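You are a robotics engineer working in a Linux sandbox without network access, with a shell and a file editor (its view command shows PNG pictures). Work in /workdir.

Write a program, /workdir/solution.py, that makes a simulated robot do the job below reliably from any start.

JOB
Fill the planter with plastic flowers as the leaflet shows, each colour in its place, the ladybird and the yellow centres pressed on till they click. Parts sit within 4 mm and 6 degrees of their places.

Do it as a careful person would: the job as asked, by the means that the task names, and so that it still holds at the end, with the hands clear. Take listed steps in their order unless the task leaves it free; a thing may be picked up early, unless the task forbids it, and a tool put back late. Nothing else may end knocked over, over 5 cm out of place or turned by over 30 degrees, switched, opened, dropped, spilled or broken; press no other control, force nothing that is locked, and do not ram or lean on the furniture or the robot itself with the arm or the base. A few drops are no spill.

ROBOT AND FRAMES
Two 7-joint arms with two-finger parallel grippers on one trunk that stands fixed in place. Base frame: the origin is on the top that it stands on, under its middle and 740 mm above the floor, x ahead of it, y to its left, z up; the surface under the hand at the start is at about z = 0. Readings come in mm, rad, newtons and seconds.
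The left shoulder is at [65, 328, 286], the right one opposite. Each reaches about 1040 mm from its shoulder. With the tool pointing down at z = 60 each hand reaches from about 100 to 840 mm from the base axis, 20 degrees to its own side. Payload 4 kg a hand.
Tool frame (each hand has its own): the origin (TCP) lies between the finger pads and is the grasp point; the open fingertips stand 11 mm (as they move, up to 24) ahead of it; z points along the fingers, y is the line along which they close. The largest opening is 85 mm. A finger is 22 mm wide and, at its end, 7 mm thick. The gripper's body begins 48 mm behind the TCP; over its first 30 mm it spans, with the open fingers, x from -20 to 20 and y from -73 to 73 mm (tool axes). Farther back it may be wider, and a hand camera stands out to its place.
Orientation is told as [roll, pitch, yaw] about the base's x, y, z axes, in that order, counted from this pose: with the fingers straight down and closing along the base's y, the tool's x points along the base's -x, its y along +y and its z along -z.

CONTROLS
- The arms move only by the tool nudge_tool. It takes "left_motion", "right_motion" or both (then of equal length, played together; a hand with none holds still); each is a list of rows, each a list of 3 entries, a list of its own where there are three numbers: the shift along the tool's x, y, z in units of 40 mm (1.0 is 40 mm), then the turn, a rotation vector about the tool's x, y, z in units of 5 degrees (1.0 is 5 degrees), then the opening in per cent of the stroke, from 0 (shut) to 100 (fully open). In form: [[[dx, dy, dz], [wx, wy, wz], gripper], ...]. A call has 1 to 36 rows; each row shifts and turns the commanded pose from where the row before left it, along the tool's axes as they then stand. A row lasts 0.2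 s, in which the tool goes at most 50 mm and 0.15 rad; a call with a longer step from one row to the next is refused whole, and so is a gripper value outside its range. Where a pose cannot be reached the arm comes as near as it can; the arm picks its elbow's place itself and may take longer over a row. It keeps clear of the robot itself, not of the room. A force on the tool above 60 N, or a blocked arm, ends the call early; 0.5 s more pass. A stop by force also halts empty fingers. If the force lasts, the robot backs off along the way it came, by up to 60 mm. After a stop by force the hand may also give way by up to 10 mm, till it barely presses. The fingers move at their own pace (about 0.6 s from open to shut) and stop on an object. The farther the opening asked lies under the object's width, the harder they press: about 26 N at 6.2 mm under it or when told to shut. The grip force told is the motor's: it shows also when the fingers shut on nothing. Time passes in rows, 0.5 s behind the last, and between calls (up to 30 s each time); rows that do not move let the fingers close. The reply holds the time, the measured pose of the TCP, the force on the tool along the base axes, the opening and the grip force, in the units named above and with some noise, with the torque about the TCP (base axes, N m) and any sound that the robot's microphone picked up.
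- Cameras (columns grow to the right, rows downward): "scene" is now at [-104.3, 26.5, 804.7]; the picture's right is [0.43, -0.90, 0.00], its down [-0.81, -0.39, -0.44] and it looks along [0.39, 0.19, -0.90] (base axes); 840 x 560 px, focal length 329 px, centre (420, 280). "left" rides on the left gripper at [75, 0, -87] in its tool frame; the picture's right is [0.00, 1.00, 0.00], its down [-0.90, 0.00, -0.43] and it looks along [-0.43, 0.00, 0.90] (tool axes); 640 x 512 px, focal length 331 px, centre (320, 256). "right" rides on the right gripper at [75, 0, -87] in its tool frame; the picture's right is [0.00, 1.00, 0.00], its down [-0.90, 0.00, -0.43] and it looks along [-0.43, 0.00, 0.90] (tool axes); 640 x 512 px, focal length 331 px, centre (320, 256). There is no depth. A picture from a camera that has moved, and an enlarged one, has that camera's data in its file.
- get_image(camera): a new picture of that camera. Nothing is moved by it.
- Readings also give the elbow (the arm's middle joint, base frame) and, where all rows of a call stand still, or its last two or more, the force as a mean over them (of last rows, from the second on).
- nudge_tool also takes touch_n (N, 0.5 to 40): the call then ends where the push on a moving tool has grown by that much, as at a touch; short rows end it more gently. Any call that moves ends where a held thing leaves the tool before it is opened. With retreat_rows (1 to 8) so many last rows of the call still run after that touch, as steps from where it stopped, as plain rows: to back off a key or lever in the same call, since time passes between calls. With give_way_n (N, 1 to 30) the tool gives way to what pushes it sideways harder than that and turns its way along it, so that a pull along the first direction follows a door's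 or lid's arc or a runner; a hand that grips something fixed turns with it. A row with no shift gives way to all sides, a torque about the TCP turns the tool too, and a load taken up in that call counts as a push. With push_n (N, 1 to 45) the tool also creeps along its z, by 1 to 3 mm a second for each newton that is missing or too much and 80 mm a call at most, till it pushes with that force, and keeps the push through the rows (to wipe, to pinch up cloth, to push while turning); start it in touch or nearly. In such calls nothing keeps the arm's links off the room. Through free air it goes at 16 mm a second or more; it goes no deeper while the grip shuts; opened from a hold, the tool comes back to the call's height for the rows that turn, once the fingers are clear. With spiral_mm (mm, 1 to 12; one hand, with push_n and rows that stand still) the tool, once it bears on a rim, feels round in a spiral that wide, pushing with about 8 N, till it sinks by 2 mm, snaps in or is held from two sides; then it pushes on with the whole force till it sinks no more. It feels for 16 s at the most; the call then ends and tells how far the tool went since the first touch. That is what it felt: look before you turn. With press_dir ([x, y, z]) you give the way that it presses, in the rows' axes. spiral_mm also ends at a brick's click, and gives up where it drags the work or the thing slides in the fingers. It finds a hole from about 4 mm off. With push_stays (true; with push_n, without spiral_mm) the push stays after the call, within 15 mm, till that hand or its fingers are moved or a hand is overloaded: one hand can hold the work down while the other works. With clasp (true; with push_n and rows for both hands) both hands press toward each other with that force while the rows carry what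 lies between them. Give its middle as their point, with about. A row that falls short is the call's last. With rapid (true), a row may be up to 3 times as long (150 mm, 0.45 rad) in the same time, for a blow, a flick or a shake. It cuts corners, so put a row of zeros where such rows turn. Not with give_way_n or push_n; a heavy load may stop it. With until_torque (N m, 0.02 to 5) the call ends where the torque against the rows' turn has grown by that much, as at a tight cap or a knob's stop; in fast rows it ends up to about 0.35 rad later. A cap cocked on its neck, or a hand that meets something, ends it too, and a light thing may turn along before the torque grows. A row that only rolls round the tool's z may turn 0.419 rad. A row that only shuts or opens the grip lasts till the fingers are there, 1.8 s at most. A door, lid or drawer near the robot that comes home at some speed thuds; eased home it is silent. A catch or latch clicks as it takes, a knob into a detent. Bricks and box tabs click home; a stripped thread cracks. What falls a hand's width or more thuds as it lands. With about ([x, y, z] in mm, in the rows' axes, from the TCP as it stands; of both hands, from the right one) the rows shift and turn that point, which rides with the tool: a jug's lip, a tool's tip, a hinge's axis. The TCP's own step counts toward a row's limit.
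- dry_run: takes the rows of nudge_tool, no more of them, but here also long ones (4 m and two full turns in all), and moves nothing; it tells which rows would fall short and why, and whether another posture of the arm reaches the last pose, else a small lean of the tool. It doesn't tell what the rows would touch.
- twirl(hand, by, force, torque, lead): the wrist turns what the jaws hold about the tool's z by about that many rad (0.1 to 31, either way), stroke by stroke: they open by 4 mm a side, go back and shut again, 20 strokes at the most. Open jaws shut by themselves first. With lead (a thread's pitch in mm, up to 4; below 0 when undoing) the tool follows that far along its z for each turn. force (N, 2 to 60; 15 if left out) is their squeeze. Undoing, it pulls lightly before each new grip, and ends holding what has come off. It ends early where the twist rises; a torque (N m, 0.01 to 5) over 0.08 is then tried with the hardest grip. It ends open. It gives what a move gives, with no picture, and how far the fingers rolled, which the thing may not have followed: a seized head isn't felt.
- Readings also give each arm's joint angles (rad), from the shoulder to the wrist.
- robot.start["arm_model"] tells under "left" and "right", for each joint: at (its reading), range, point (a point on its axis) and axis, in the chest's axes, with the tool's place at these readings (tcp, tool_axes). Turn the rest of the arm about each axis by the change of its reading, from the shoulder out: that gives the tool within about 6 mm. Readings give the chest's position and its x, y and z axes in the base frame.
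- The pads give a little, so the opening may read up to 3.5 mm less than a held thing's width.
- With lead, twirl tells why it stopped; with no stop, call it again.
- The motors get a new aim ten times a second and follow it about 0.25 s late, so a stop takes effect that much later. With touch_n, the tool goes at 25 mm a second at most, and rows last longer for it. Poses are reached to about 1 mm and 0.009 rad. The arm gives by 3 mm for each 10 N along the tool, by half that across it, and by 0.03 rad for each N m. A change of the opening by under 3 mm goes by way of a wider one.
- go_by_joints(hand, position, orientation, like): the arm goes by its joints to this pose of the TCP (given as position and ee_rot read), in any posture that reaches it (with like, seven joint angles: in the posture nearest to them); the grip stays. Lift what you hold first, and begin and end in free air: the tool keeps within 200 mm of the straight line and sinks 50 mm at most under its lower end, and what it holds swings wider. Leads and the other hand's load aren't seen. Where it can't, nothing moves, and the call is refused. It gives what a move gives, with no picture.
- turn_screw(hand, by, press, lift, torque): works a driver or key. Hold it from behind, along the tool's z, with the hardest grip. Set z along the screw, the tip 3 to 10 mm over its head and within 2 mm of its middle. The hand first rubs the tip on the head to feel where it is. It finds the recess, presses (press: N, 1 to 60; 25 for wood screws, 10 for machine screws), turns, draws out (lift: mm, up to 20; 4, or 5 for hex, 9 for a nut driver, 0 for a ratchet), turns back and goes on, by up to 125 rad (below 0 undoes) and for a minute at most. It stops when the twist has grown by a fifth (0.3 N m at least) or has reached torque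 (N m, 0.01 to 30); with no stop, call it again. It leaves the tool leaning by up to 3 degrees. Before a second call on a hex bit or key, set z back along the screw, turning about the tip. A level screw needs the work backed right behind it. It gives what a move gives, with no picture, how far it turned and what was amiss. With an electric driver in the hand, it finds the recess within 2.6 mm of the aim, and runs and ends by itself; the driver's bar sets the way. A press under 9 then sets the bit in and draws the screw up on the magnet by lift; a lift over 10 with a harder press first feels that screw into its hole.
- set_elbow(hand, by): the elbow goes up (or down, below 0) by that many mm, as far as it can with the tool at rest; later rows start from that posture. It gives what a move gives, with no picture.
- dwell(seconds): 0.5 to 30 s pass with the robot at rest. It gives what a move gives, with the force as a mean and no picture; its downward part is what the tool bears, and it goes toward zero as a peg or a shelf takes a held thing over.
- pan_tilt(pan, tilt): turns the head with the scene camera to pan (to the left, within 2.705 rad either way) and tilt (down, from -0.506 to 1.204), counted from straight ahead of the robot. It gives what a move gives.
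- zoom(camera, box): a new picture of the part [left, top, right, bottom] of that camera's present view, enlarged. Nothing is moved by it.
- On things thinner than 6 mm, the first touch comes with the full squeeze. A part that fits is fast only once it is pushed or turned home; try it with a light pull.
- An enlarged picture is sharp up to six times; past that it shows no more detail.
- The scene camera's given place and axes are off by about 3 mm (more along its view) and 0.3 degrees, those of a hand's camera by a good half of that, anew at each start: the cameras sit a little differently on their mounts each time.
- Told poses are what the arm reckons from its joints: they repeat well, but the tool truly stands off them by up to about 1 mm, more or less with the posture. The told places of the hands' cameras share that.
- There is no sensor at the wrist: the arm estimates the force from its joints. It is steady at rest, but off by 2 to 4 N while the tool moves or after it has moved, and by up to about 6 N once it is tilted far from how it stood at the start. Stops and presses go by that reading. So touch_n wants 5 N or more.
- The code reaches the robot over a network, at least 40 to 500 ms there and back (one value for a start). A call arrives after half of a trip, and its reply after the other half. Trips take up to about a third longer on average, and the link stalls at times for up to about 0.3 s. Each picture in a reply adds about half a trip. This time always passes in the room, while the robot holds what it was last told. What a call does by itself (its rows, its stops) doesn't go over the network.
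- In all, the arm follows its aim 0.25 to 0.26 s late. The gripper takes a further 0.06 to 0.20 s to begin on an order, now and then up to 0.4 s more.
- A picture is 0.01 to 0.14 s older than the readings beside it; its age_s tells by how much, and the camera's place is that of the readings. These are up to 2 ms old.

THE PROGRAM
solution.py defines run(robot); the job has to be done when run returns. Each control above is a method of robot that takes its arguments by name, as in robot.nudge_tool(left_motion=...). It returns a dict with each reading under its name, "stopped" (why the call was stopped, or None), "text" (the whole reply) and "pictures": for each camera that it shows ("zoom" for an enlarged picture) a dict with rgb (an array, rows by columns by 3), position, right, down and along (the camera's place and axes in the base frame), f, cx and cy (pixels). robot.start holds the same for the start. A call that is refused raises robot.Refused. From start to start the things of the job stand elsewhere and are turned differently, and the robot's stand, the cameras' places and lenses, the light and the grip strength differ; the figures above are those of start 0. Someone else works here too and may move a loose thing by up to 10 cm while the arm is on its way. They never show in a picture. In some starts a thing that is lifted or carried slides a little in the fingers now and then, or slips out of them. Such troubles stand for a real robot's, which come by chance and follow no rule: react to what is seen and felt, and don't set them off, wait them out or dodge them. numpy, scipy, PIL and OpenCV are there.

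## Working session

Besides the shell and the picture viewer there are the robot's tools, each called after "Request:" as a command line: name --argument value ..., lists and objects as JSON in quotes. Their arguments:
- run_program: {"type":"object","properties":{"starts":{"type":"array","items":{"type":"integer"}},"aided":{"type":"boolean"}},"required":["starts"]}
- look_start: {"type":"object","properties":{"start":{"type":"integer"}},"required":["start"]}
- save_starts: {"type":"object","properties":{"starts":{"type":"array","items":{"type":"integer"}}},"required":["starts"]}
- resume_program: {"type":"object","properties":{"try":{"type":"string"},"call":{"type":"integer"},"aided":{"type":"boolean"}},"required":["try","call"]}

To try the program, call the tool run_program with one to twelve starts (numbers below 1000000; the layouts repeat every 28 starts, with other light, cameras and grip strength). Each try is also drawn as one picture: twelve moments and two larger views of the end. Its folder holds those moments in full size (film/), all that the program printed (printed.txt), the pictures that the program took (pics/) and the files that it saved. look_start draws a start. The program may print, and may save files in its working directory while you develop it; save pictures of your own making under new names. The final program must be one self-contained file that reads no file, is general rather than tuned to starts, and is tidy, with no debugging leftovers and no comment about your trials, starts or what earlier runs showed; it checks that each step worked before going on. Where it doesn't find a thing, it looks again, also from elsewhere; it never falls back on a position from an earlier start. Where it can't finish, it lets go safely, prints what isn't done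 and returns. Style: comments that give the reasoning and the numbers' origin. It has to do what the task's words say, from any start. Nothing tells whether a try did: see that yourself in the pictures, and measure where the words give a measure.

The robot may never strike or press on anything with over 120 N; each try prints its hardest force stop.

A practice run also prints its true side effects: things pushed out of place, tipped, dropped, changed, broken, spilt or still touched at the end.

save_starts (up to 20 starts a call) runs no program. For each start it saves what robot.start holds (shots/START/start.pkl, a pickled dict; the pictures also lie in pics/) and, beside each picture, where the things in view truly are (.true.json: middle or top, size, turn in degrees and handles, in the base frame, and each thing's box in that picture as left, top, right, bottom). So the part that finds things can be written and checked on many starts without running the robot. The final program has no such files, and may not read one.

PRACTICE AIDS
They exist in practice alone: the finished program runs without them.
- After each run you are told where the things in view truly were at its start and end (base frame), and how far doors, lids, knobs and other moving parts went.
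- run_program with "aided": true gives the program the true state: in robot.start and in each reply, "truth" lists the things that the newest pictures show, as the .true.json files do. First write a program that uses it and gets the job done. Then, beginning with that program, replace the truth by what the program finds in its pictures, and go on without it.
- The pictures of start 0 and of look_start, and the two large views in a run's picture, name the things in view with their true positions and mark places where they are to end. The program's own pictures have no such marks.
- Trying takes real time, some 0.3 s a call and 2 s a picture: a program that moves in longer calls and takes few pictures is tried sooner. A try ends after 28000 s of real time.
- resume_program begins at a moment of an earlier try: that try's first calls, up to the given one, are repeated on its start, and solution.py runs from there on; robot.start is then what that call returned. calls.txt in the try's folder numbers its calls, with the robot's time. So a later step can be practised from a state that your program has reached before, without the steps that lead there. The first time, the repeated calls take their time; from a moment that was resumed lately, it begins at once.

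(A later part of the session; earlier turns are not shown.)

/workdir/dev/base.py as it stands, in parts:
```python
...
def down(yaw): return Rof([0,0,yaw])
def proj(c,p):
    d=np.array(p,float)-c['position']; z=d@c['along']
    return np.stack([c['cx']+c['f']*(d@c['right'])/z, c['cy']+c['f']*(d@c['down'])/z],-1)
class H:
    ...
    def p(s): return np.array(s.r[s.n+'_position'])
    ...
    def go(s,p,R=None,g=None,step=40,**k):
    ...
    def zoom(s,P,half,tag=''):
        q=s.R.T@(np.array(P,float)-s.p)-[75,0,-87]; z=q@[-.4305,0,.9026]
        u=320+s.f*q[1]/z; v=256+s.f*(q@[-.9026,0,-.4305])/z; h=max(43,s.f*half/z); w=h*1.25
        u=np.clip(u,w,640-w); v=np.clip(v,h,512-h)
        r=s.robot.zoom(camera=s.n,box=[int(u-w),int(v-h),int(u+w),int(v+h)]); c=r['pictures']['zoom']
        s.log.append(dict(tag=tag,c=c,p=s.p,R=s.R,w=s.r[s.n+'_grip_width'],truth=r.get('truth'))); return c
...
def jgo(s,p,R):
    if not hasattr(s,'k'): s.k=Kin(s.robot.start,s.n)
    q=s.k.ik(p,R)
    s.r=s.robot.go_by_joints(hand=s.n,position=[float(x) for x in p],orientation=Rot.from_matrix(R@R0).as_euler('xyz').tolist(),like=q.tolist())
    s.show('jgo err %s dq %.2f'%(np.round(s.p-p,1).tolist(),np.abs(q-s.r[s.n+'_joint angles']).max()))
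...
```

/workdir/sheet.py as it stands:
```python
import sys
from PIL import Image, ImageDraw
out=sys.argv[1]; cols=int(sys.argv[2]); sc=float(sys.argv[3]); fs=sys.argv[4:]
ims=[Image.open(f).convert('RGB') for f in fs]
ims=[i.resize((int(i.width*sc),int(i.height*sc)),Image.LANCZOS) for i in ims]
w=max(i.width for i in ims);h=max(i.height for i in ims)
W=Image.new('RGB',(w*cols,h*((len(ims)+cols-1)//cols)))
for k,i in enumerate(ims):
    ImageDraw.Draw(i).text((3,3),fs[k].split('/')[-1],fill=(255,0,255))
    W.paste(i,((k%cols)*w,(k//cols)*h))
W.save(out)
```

View /workdir/pics/a1.png

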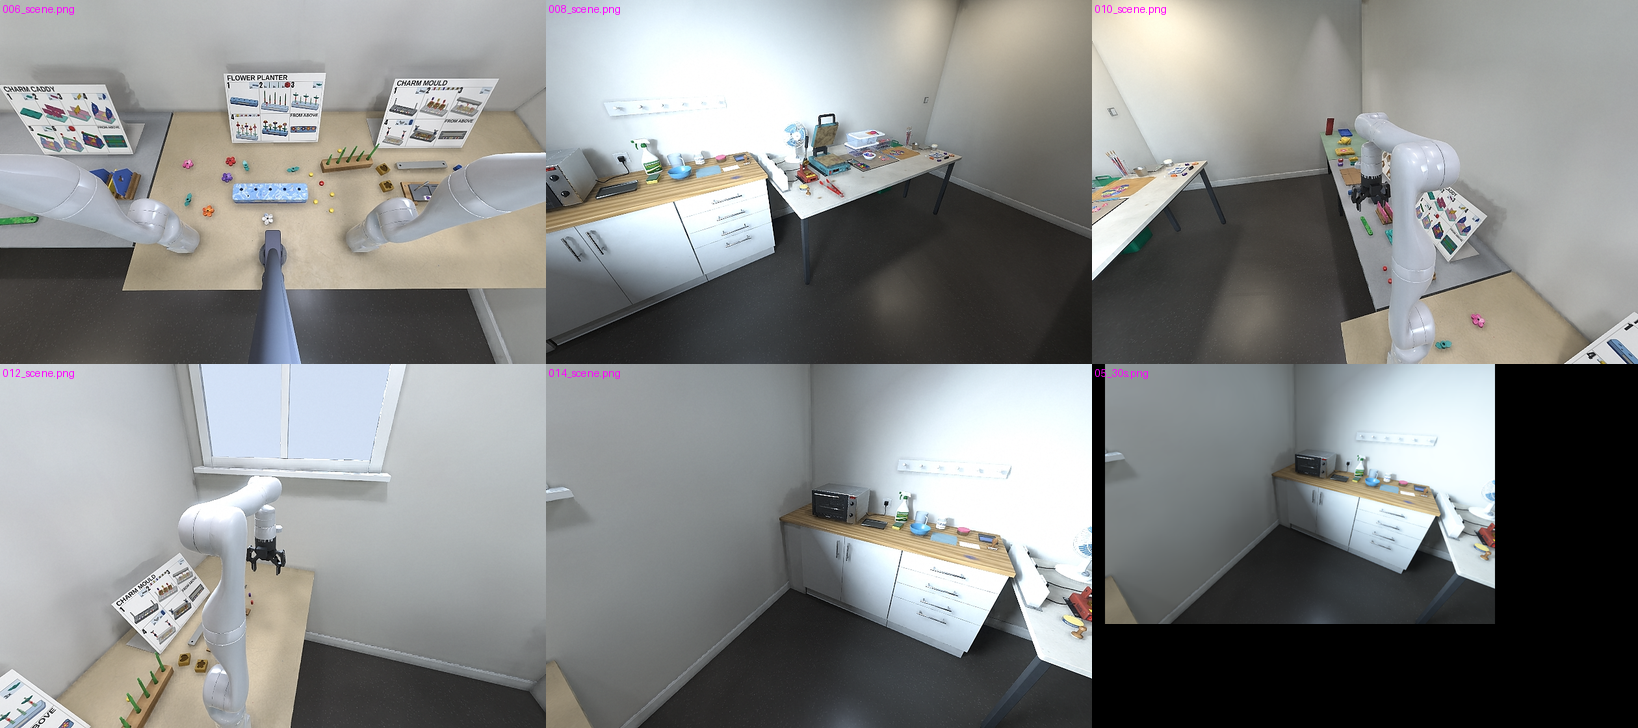

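View /workdir/pics/a2.png

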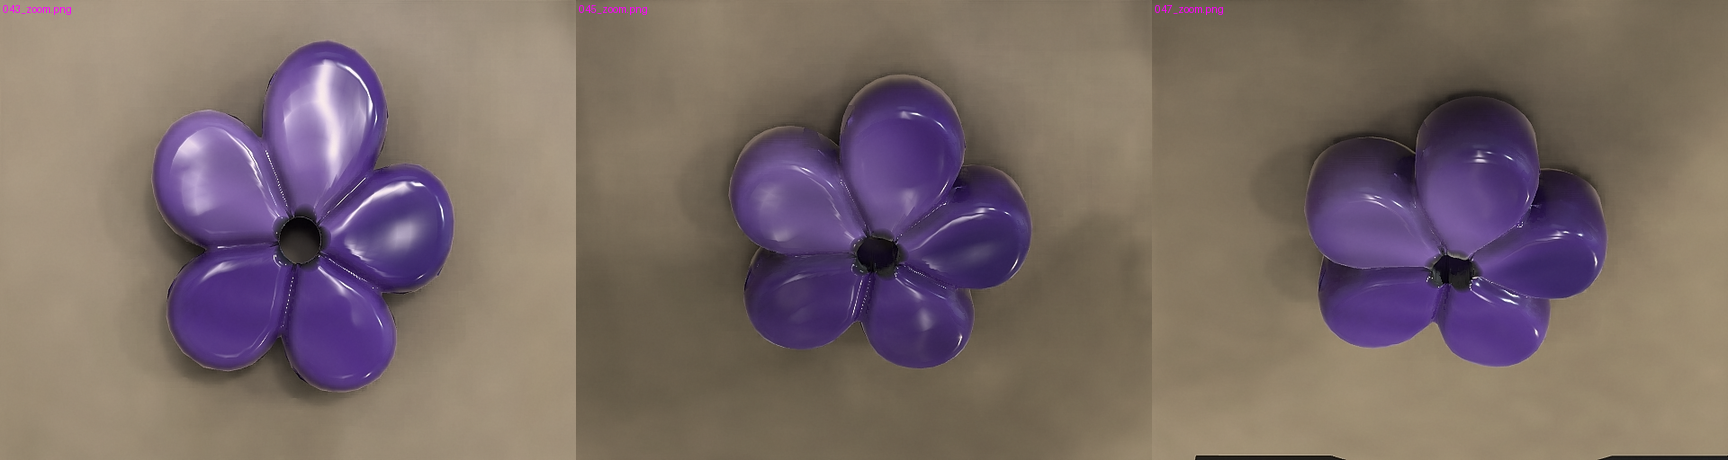

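Request:
run_program --starts '[2]' --aided true

```text
start 2: the program ran to its end; ended at 114 s after 54 calls; force stops 0; side effects: none; picture: runs/007_start2/film.png
truly, at the start (base frame, mm): marbled planter middle [250.0, 10.0, 24.0], turned -90.0 degrees; tall stem middle [390.0, -290.0, 78.0], turned -83.0 degrees; flower head middle [418.0, 195.0, 6.0], turned -175.0 degrees; leaf collar middle [373.0, -93.0, 7.0], turned 104.0 degrees; short stem middle [402.0, -381.0, 58.0], turned -83.0 degrees; flower head middle [141.0, 21.0, 6.0], turned 166.0 degrees; tall stem middle [396.0, -336.0, 78.0], turned -83.0 degrees; flower head middle [334.0, 202.0, 6.0], turned -103.0 degrees; leaf collar middle [393.0, 122.0, 7.0], turned 22.0 degrees; short stem middle [384.0, -245.0, 58.0], turned -83.0 degrees; flower head middle [175.0, 265.0, 6.0], turned -153.0 degrees; tall stem middle [408.0, -427.0, 78.0], turned -83.0 degrees; flower head middle [404.0, 393.0, 6.0], turned 117.0 degrees; leaf collar middle [227.0, 357.0, 7.0], turned 172.0 degrees; flower centre middle [216.0, -181.0, 7.0], turned 34.0 degrees; flower centre middle [250.0, -255.0, 7.0], turned -118.0 degrees
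truly, at the end (base frame, mm): marbled planter middle [250.0, 10.0, 24.0], turned -90.0 degrees; tall stem middle [390.0, -290.0, 78.0], turned -83.0 degrees; flower head middle [418.0, 195.0, 6.0], turned -175.0 degrees; leaf collar middle [373.0, -93.0, 7.0], turned 104.0 degrees; short stem middle [402.0, -381.0, 58.0], turned -83.0 degrees; flower head middle [141.0, 21.0, 6.0], turned 166.0 degrees; tall stem middle [396.0, -336.0, 78.0], turned -83.0 degrees; flower head middle [334.0, 202.0, 6.0], turned -103.0 degrees; leaf collar middle [393.0, 122.0, 7.0], turned 22.0 degrees; short stem middle [384.0, -245.0, 58.0], turned -83.0 degrees; flower head middle [175.0, 265.0, 6.0], turned -153.0 degrees; tall stem middle [408.0, -427.0, 78.0], turned -83.0 degrees; flower head middle [404.0, 393.0, 6.0], turned 117.0 degrees; leaf collar middle [227.0, 357.0, 7.0], turned 172.0 degrees; flower centre middle [216.0, -181.0, 7.0], turned 34.0 degrees; flower centre middle [250.0, -255.0, 7.0], turned -118.0 degrees
 asked; the commanded pose now lies on the row's line, as far along as the tool got []
go err [-0.2, 0.3, 0.0] r t 73.3 [389.8, 0.3, 40.0] [-0.005, 0.002, 1.572] F [0.5, 1.0, 0.5] w 19.1 0.1 q [0.81, 0.72, 0.04, 1.78, -0.03, 0.64, -2.33] None []
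grip r t 74.6 [390.0, 0.4, 40.3] [-0.007, 0.002, 1.572] F [1.0, 0.7, 0.8] w 0.0 17.7 q [0.81, 0.72, 0.04, 1.78, -0.03, 0.64, -2.33] None []
go err [0.2, 0.1, 19.3] r t 77.6 [390.2, 0.1, 24.3] [0.0, 0.0, 1.567] F [-2.1, 0.7, 1.8] w 0.0 18.7 q [0.8, 0.75, 0.04, 1.78, -0.04, 0.61, -2.32] stopped in row 11 (right hand): the force on the tool changed by as much as was asked; the commanded pose now lies on the row's line, as far along as the tool got []
go err [-0.3, 0.9, 0.1] r t 78.6 [389.7, 0.9, 40.1] [-0.002, 0.0, 1.567] F [-1.1, 0.4, -0.8] w 0.0 17.8 q [0.81, 0.72, 0.04, 1.78, -0.04, 0.64, -2.32] None []
grip r t 80.2 [389.7, 0.1, 40.4] [0.0, 0.0, 1.567] F [-0.6, 0.4, -0.7] w 84.8 0.0 q [0.81, 0.72, 0.04, 1.78, -0.04, 0.64, -2.32] None []
go err [-0.8, 0.5, 0.1] r t 82.6 [349.2, -19.5, 330.1] [-0.002, 0.001, 1.573] F [-1.5, 0.3, 0.2] w 84.8 0.0 q [0.87, 0.27, 0.08, 1.46, -0.02, 1.4, -2.37] None []
jgo err [-0.2, -0.1, -0.2] dq 0.17 l t 87.1 [379.8, 379.9, 399.8] [0.0, 0.0, -3.138] F [0.9, 1.4, -1.3] w 85.3 0.1 q [-0.33, 0.03, -0.18, 1.53, 0.0, 1.58, 0.15] None []
jgo err [-0.6, 0.2, -0.2] dq 0.03 r t 90.4 [349.4, -329.8, 399.8] [0.002, -0.004, 1.569] F [1.0, 1.5, 0.2] w 84.8 0.2 q [0.03, -0.06, 0.03, 1.62, -0.0, 1.58, -1.57] None []
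jgo err [-0.2, -0.3, -0.3] dq 0.03 r t 95.9 [59.8, -700.3, 399.7] [0.004, -0.002, 1.569] F [2.1, 1.0, 0.3] w 84.8 0.2 q [-1.54, 0.13, 0.03, 1.42, -0.0, 1.59, 0.0] None []
[[-2.88555159e-04 -9.99999683e-01 -7.42207620e-04]
 [-3.62357640e-01  7.96326711e-04 -9.32038790e-01]
 [ 9.32039086e-01  0.00000000e+00 -3.62357754e-01]]
[[-4.95004621e-04  9.99999683e-01  6.23784141e-04]
 [ 6.21609771e-01  7.96326711e-04 -7.83326661e-01]
 [-7.83326910e-01  0.00000000e+00 -6.21609968e-01]]
jgo err [0.1, -0.5, -0.6] dq 0.01 l t 103.2 [380.1, 99.5, 399.4] [0.002, 0.004, -1.705] F [-0.2, 1.6, -0.5] w 85.3 0.1 q [0.61, 0.19, -0.01, 1.35, 0.01, 1.6, -2.06] None []
jgo err [-0.4, -0.2, -0.4] dq 0.02 l t 108.4 [379.6, -20.2, 199.6] [-0.005, -0.9, -1.564] F [-1.1, 0.4, -1.1] w 85.3 0.1 q [0.3, 0.45, -0.02, 2.18, -1.44, 0.84, -0.68] None []
jgo err [-0.4, 0.1, -0.9] dq 0.01 l t 111.0 [379.6, -19.9, 74.1] [-0.007, -0.904, -1.564] F [0.9, -1.7, -1.5] w 85.3 0.0 q [0.32, 0.8, -0.0, 2.23, -1.8, 0.87, -0.14] None []
```

```bash
cd /workdir; grep -E "^(0|-|1)|stopped" runs/007_start2/printed.txt | cut -c1-120; python3 sheet.py pics/a1.png 4 0.75 $(ls runs/007_start2/pics/*zoom.png)
```

```text
0.2 r t 46.4 [373.5, -18.3, 70.1] [0.0, -0.002, 1.564] F [-0.6, -0.2, 0.1] w 85.3 0.0 q [0.8, 0.63, 0.02, 1.85, -0.03, 0
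0.2 r t 47.4 [373.4, -18.3, 70.1] [0.0, -0.002, 1.564] F [-0.6, 0.0, 0.5] w 85.3 0.0 q [0.8, 0.63, 0.02, 1.85, -0.03, 0.
0.2 r t 48.4 [373.4, -18.3, 70.1] [0.0, -0.002, 1.564] F [-0.8, -0.1, 1.0] w 85.3 0.0 q [0.8, 0.63, 0.02, 1.85, -0.03, 0
-0.3 r t 49.4 [373.4, -18.3, 70.1] [0.0, -0.002, 1.564] F [-1.0, 0.0, 1.1] w 85.3 0.1 q [0.8, 0.63, 0.02, 1.85, -0.03, 0
-0.3 r t 50.4 [373.4, -18.3, 70.1] [0.0, -0.002, 1.564] F [-1.0, 0.4, 1.4] w 85.3 0.1 q [0.8, 0.63, 0.02, 1.85, -0.03, 0
1 r t 51.3 [373.2, -19.2, 70.2] [0.0, -0.002, 1.564] F [-1.2, 1.4, 0.3] w 85.3 0.0 q [0.79, 0.62, 0.02, 1.85, -0.03, 0.6
-1 r t 52.3 [373.3, -18.2, 70.2] [0.0, -0.002, 1.564] F [-1.6, 0.2, 0.4] w 85.3 0.1 q [0.8, 0.63, 0.03, 1.85, -0.03, 0.6
0 r t 53.3 [373.3, -18.2, 70.2] [0.0, -0.002, 1.564] F [-1.5, 0.6, 0.5] w 85.3 0.0 q [0.8, 0.63, 0.03, 1.85, -0.03, 0.67
0 r t 54.3 [373.3, -18.2, 70.2] [0.0, -0.002, 1.564] F [-1.7, 0.5, 0.2] w 85.3 0.0 q [0.8, 0.63, 0.03, 1.85, -0.03, 0.67
go err [-0.2, 0.2, 6.4] r t 61.5 [389.8, 0.2, 11.4] [-0.002, -0.002, 1.572] F [-0.7, 0.4, 2.0] w 85.3 0.6 q [0.79, 0.78,
go err [0.2, 0.1, 16.3] r t 67.2 [390.2, 0.1, 21.3] [0.0, 0.0, 1.573] F [-1.8, 0.4, 1.6] w 51.2 0.1 q [0.79, 0.76, 0.02,
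go err [0.0, -0.4, 19.4] r t 72.3 [390.0, -0.4, 24.4] [0.002, 0.0, 1.572] F [-2.1, 0.0, 0.9] w 19.1 0.0 q [0.8, 0.75, 0.
go err [0.2, 0.1, 19.3] r t 77.6 [390.2, 0.1, 24.3] [0.0, 0.0, 1.567] F [-2.1, 0.7, 1.8] w 0.0 18.7 q [0.8, 0.75, 0.04, 
```

View /workdir/pics/a1.png

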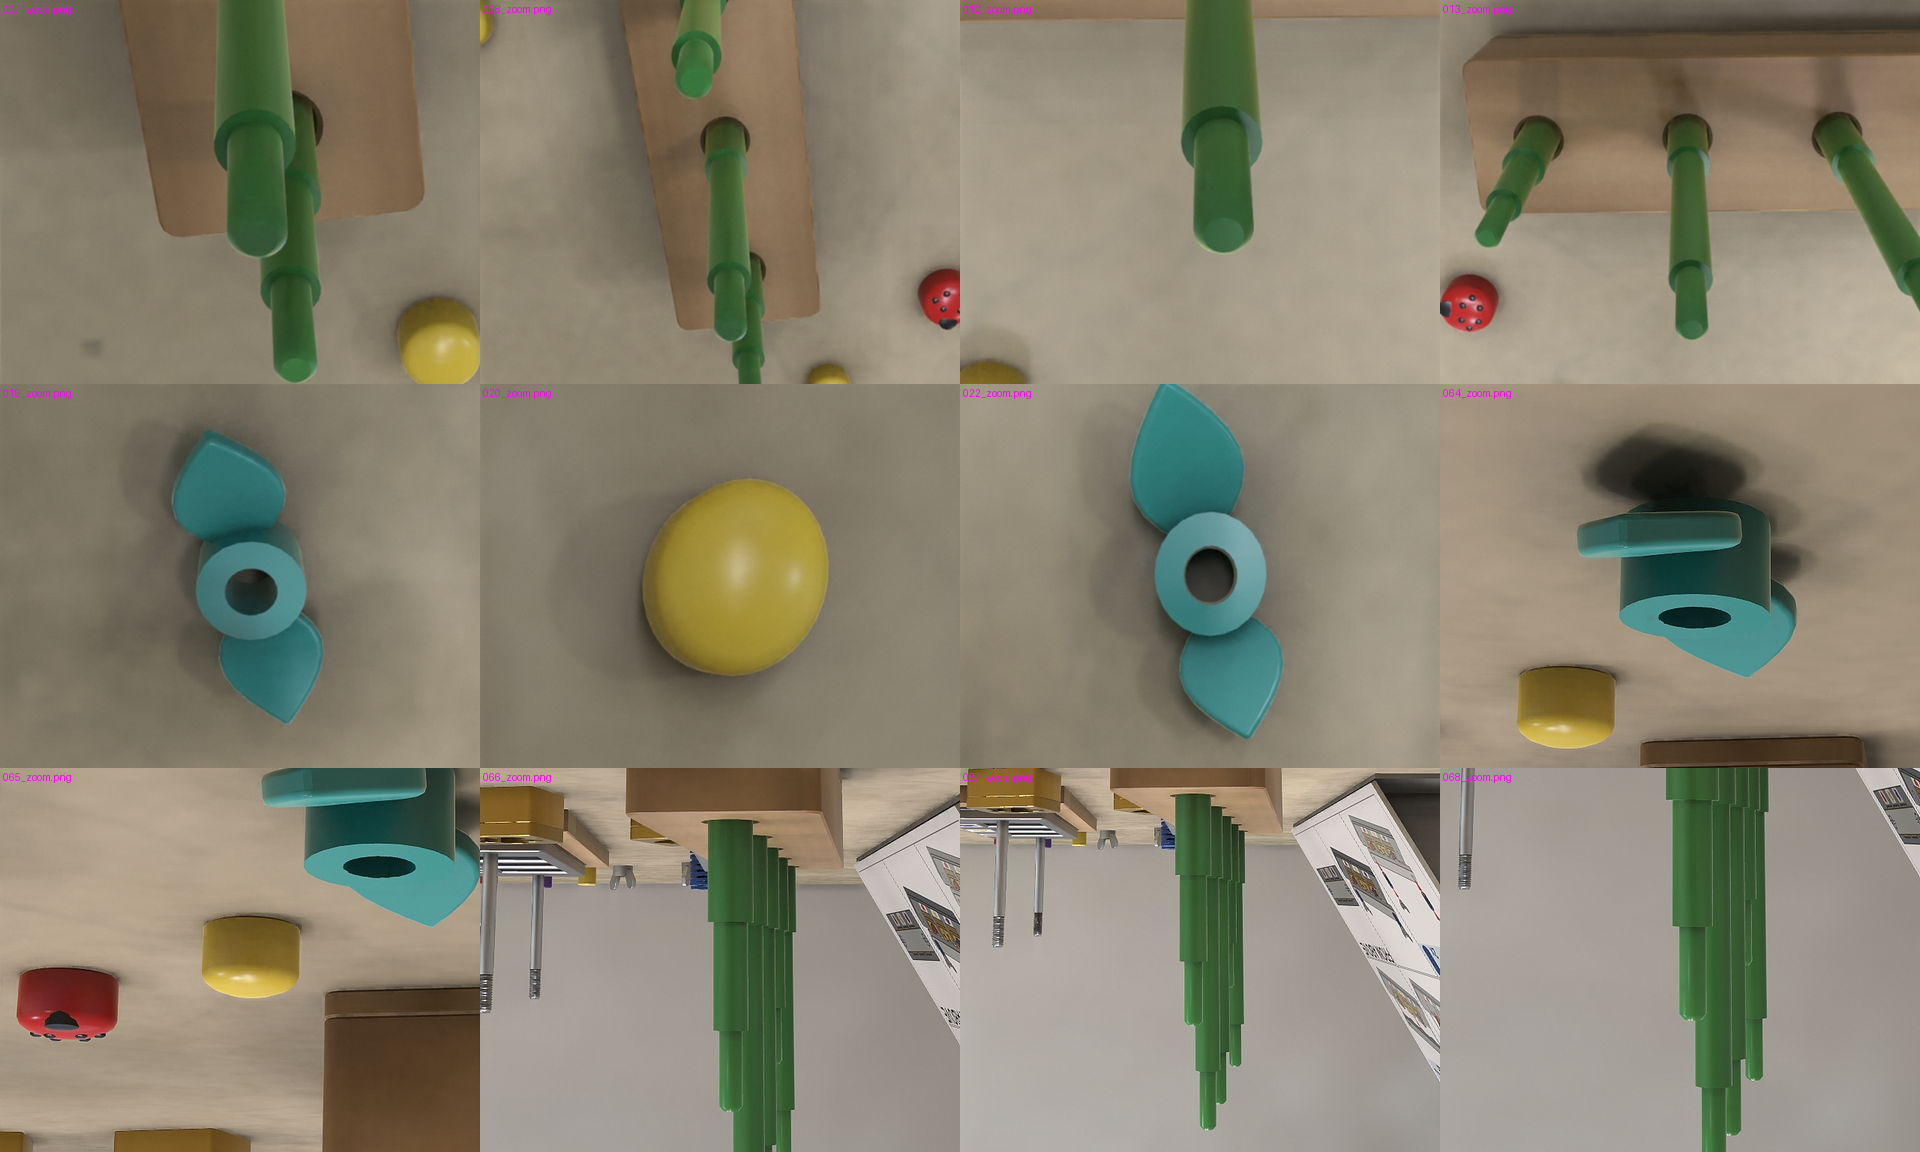

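```bash
cd /workdir; cat > dev/tools.py <<'E'
exec(open('/workdir/dev/base.py').read())
import json,glob
from PIL import Image
def load(f):
    c=json.load(open(f[:-4]+'.json')); c={k:(np.array(v) if isinstance(v,list) else v) for k,v in c.items()}; c['rgb']=np.array(Image.open(f).convert('RGB')); return c
def rect(c,o,ex,ey,w,h,s):
    X,Y=np.meshgrid(np.arange(0,w,s),np.arange(0,h,s)); P=np.array(o)+X[...,None]*np.array(ex)+Y[...,None]*np.array(ey)
    uv=proj(c,P).astype(np.float32)-.5; return cv2.remap(c['rgb'],uv[...,0],uv[...,1],cv2.INTER_LINEAR)
def grid(im,s,step):
    im=im.copy(); k=int(round(step/s)); im[::k,:]=im[::k,:]//2+[127,0,127]; im[:,::k]=im[:,::k]//2+[127,0,127]; return im
def save(f,im): Image.fromarray(np.asarray(im,np.uint8)).save('/workdir/pics/'+f)
def tile(ims,cols):
    h=max(i.shape[0] for i in ims);w=max(i.shape[1] for i in ims)
    W=np.zeros((h*((len(ims)+cols-1)//cols),w*cols,3),np.uint8)
    for k,i in enumerate(ims):
        if i.ndim==2: i=np.dstack([i]*3)
        W[k//cols*h:k//cols*h+i.shape[0],k%cols*w:k%cols*w+i.shape[1]]=i
    return W
E
python3 - <<'E'
exec(open('/workdir/dev/tools.py').read())
d='/workdir/runs/007_start2/pics/'
c=load(d+'066_zoom.png'); print(c['position'])
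a=grid(rect(c,(384-15,-245,120),(1,0,0),(0,0,-1),30,90,.1),.1,5)
c=load(d+'067_zoom.png')
b=grid(rect(c,(390-15,-290,160),(1,0,0),(0,0,-1),30,90,.1),.1,5)
c=load(d+'065_zoom.png')
e=grid(rect(c,(347-15,-173,20),(1,0,0),(0,0,-1),30,30,.1),.1,5)
c=load(d+'064_zoom.png')
f=grid(rect(c,(373-15,-93,20),(1,0,0),(0,0,-1),30,30,.1),.1,5)
c=load(d+'022_zoom.png')
g=grid(rect(c,(373-15,-93-15,14),(1,0,0),(0,1,0),30,30,.1),.1,5)
d='/workdir/runs/006_start2/pics/'
c=load(d+'043_zoom.png')
h=grid(rect(c,(334-30,202-30,6),(1,0,0),(0,1,0),60,60,.1),.1,5)
c=load(d+'020_zoom.png')
i=grid(rect(c,(210,85,40),(1,0,0),(0,1,0),60,60,.1),.1,5)
save('a1.png',np.hstack([a,b,np.vstack([e,f,g]),np.vstack([h,np.hstack([i[:300,:300],i[300:,300:]])])]))
# triangulate planter holes & peg
from scipy.optimize import least_squares
obs=[]
for n in ['020','022','025','028','031','034','036','039']:
    c=load(d+n+'_zoom.png'); v=c['rgb'].astype(float).sum(2)
    for k,P in enumerate([(258,130-60*j,39) for j in range(5)]+[(230,100,44)]):
        u=proj(c,P); r=c['f']*11/np.linalg.norm(c['position']-P)
        if not(r<u[0]<640-r and r<u[1]<512-r): continue
        s=.1; im=rect(c,np.array(P)-[11,11,0],(1,0,0),(0,1,0),22,22,s).astype(float)[...,2]
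        m=im<.55*np.median(im); ys,xs=np.nonzero(m); Q=np.array(P)+[xs.mean()*s-11,ys.mean()*s-11,0]
        print(n,k,Q.round(2),round(2*np.sqrt(m.sum()/np.pi)*s,2),end=' | '); obs.append((c,k,proj(c,Q)))
    print()
def res(x):
    r=[]
    for c,k,u in obs:
        A=np.array([c['right'],c['down'],c['along']]).T; B=A@Rot.from_rotvec(x[3:6]).as_matrix()
        c2=dict(c,position=c['position']+A@x[:3],right=B[:,0],down=B[:,1],along=B[:,2]); P=x[6+3*k:9+3*k]
        r+=list((proj(c2,P)-u)*np.linalg.norm(c['position']-P)/c['f'])
    return np.r_[r,x[:3]*.02]
x0=np.r_[np.zeros(6),np.ravel([(258,130-60*j,39) for j in range(5)]+[(230,100,44)])]
s=least_squares(res,x0); print(s.x[:6].round(4),s.x[6:].reshape(-1,3).round(2),np.std(s.fun))
E
```

```text
[380.3  95.4  70.2]
020 0 [258.22 132.55  39.  ] 12.61 | 020 1 [258.61  72.66  39.  ] 13.07 | 020 5 [227.11 102.68  44.  ] 6.67 | 
022 0 [258.44 132.24  39.  ] 12.39 | 022 1 [259.21  72.48  39.  ] 13.17 | 022 5 [227.4  102.37  44.  ] 6.91 | 
025 0 [258.18 128.76  39.  ] 12.21 | 025 1 [258.64  69.01  39.  ] 12.86 | 025 5 [227.6   98.64  44.  ] 7.66 | 
028 0 [261.51 129.02  39.  ] 12.56 | 028 1 [261.75  69.13  39.  ] 12.87 | 028 5 [230.99  99.17  44.  ] 8.2 | 
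031 0 [261.33 132.42  39.  ] 12.46 | 031 1 [261.54  72.2   39.  ] 12.78 | 031 5 [230.85 102.98  44.  ] 7.74 | 
034 0 [261.24 128.88  39.  ] 12.71 | 034 1 [261.33  68.81  39.  ] 12.79 | 034 5 [230.7   98.93  44.  ] 7.52 | 
036 0 [261.7  128.74  39.  ] 12.55 | 036 1 [261.74  68.79  39.  ] 12.67 | 036 2 [261.52   8.81  39.  ] 12.6 | 036 3 [261.36 -51.21  39.  ] 12.83 | 036 4 [ 261.3  -111.24   39.  ] 12.65 | 036 5 [231.03  98.63  44.  ] 7.44 | 
039 0 [258.78 132.36  39.  ] 12.56 | 039 1 [258.92  72.43  39.  ] 12.79 | 039 2 [258.54  12.32  39.  ] 12.53 | 039 3 [258.49 -47.65  39.  ] 12.63 | 039 4 [ 258.42 -107.68   39.  ] 12.57 | 039 5 [227.66 102.18  44.  ] 7.05 | 
[-1.6816e+00  5.6177e+00 -8.5570e+00  1.0000e-04  1.0000e-04 -3.3000e-03] [[ 259.77  130.81   48.58]
 [ 260.24   70.72   48.97]
 [ 260.04   10.6    48.56]
 [ 260.14  -49.5    48.71]
 [ 260.26 -109.63   48.7 ]
 [ 228.9   100.75   52.99]] 0.12903281430498426
```

View /workdir/pics/a1.png

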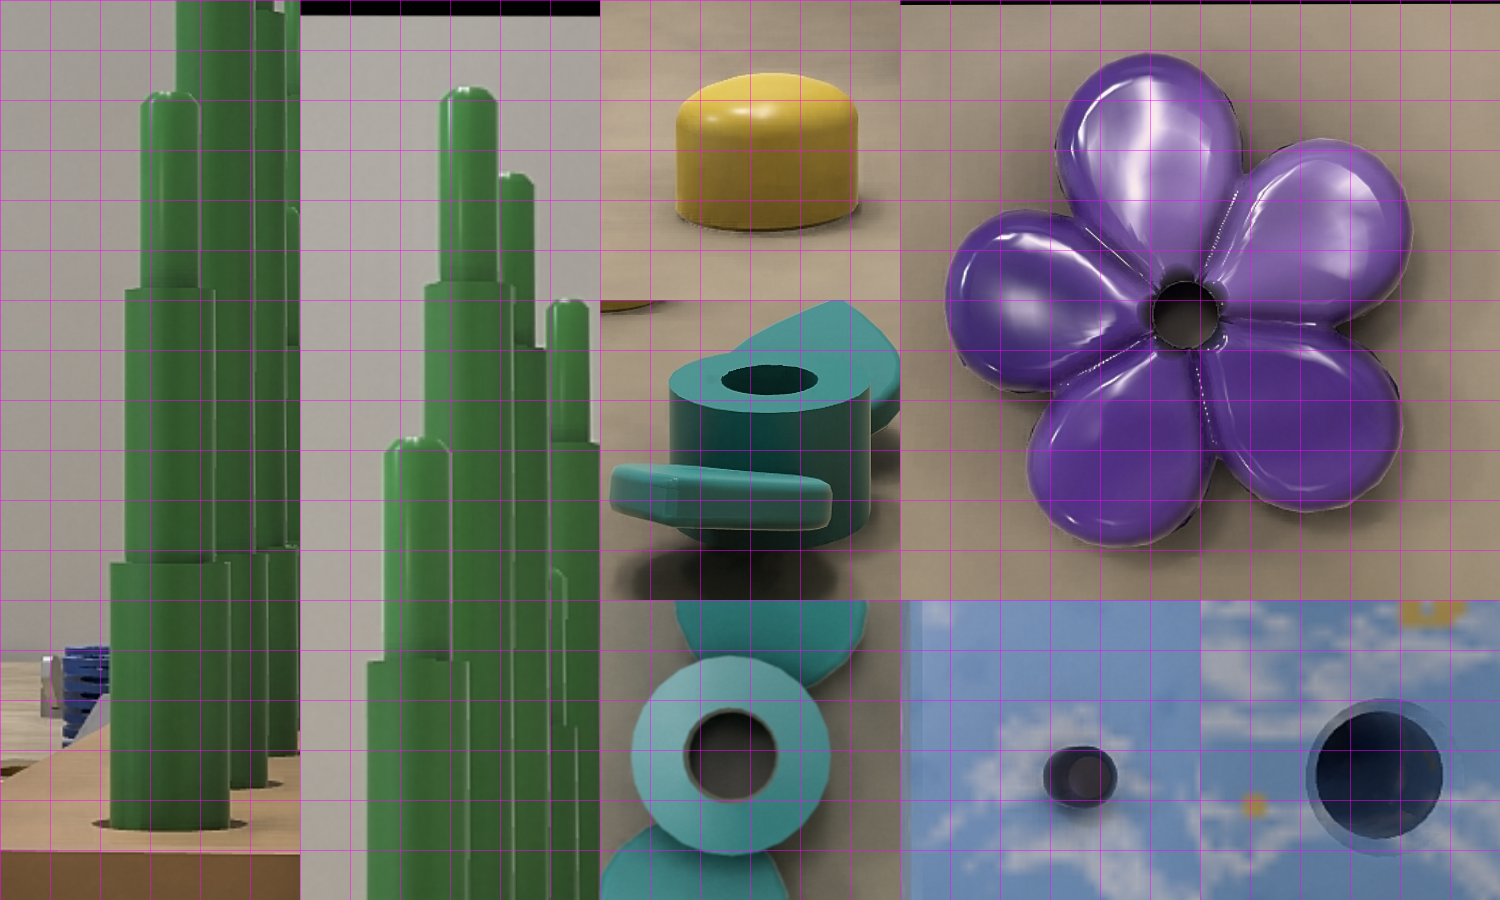

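```bash
cd /workdir; cat dev/base.py - > solution.py <<'E'
def run(robot):
    for n,sg in (('left',1),('right',-1)):
        h=H(robot,n); b=np.array([60,330*sg]); d=h.p[:2]-b
        h.go([*(b+d*min(1,380/np.hypot(*d))),420])
    for n,sg in (('left',1),('right',-1)):
        h=H(robot,n); a=sg*2.2
        h.jgo([60+450*np.cos(a),330*sg+450*np.sin(a),420],down(a+np.pi))
    robot.pan_tilt(pan=robot.start['head pan, tilt'][0]*.7,tilt=1.05)
    robot.get_image(camera='scene')
    for y in (20,200):
        for x in (0,280,560): robot.zoom(camera='scene',box=[x,y,x+280,y+186])
E
```

```text
(no output)
```

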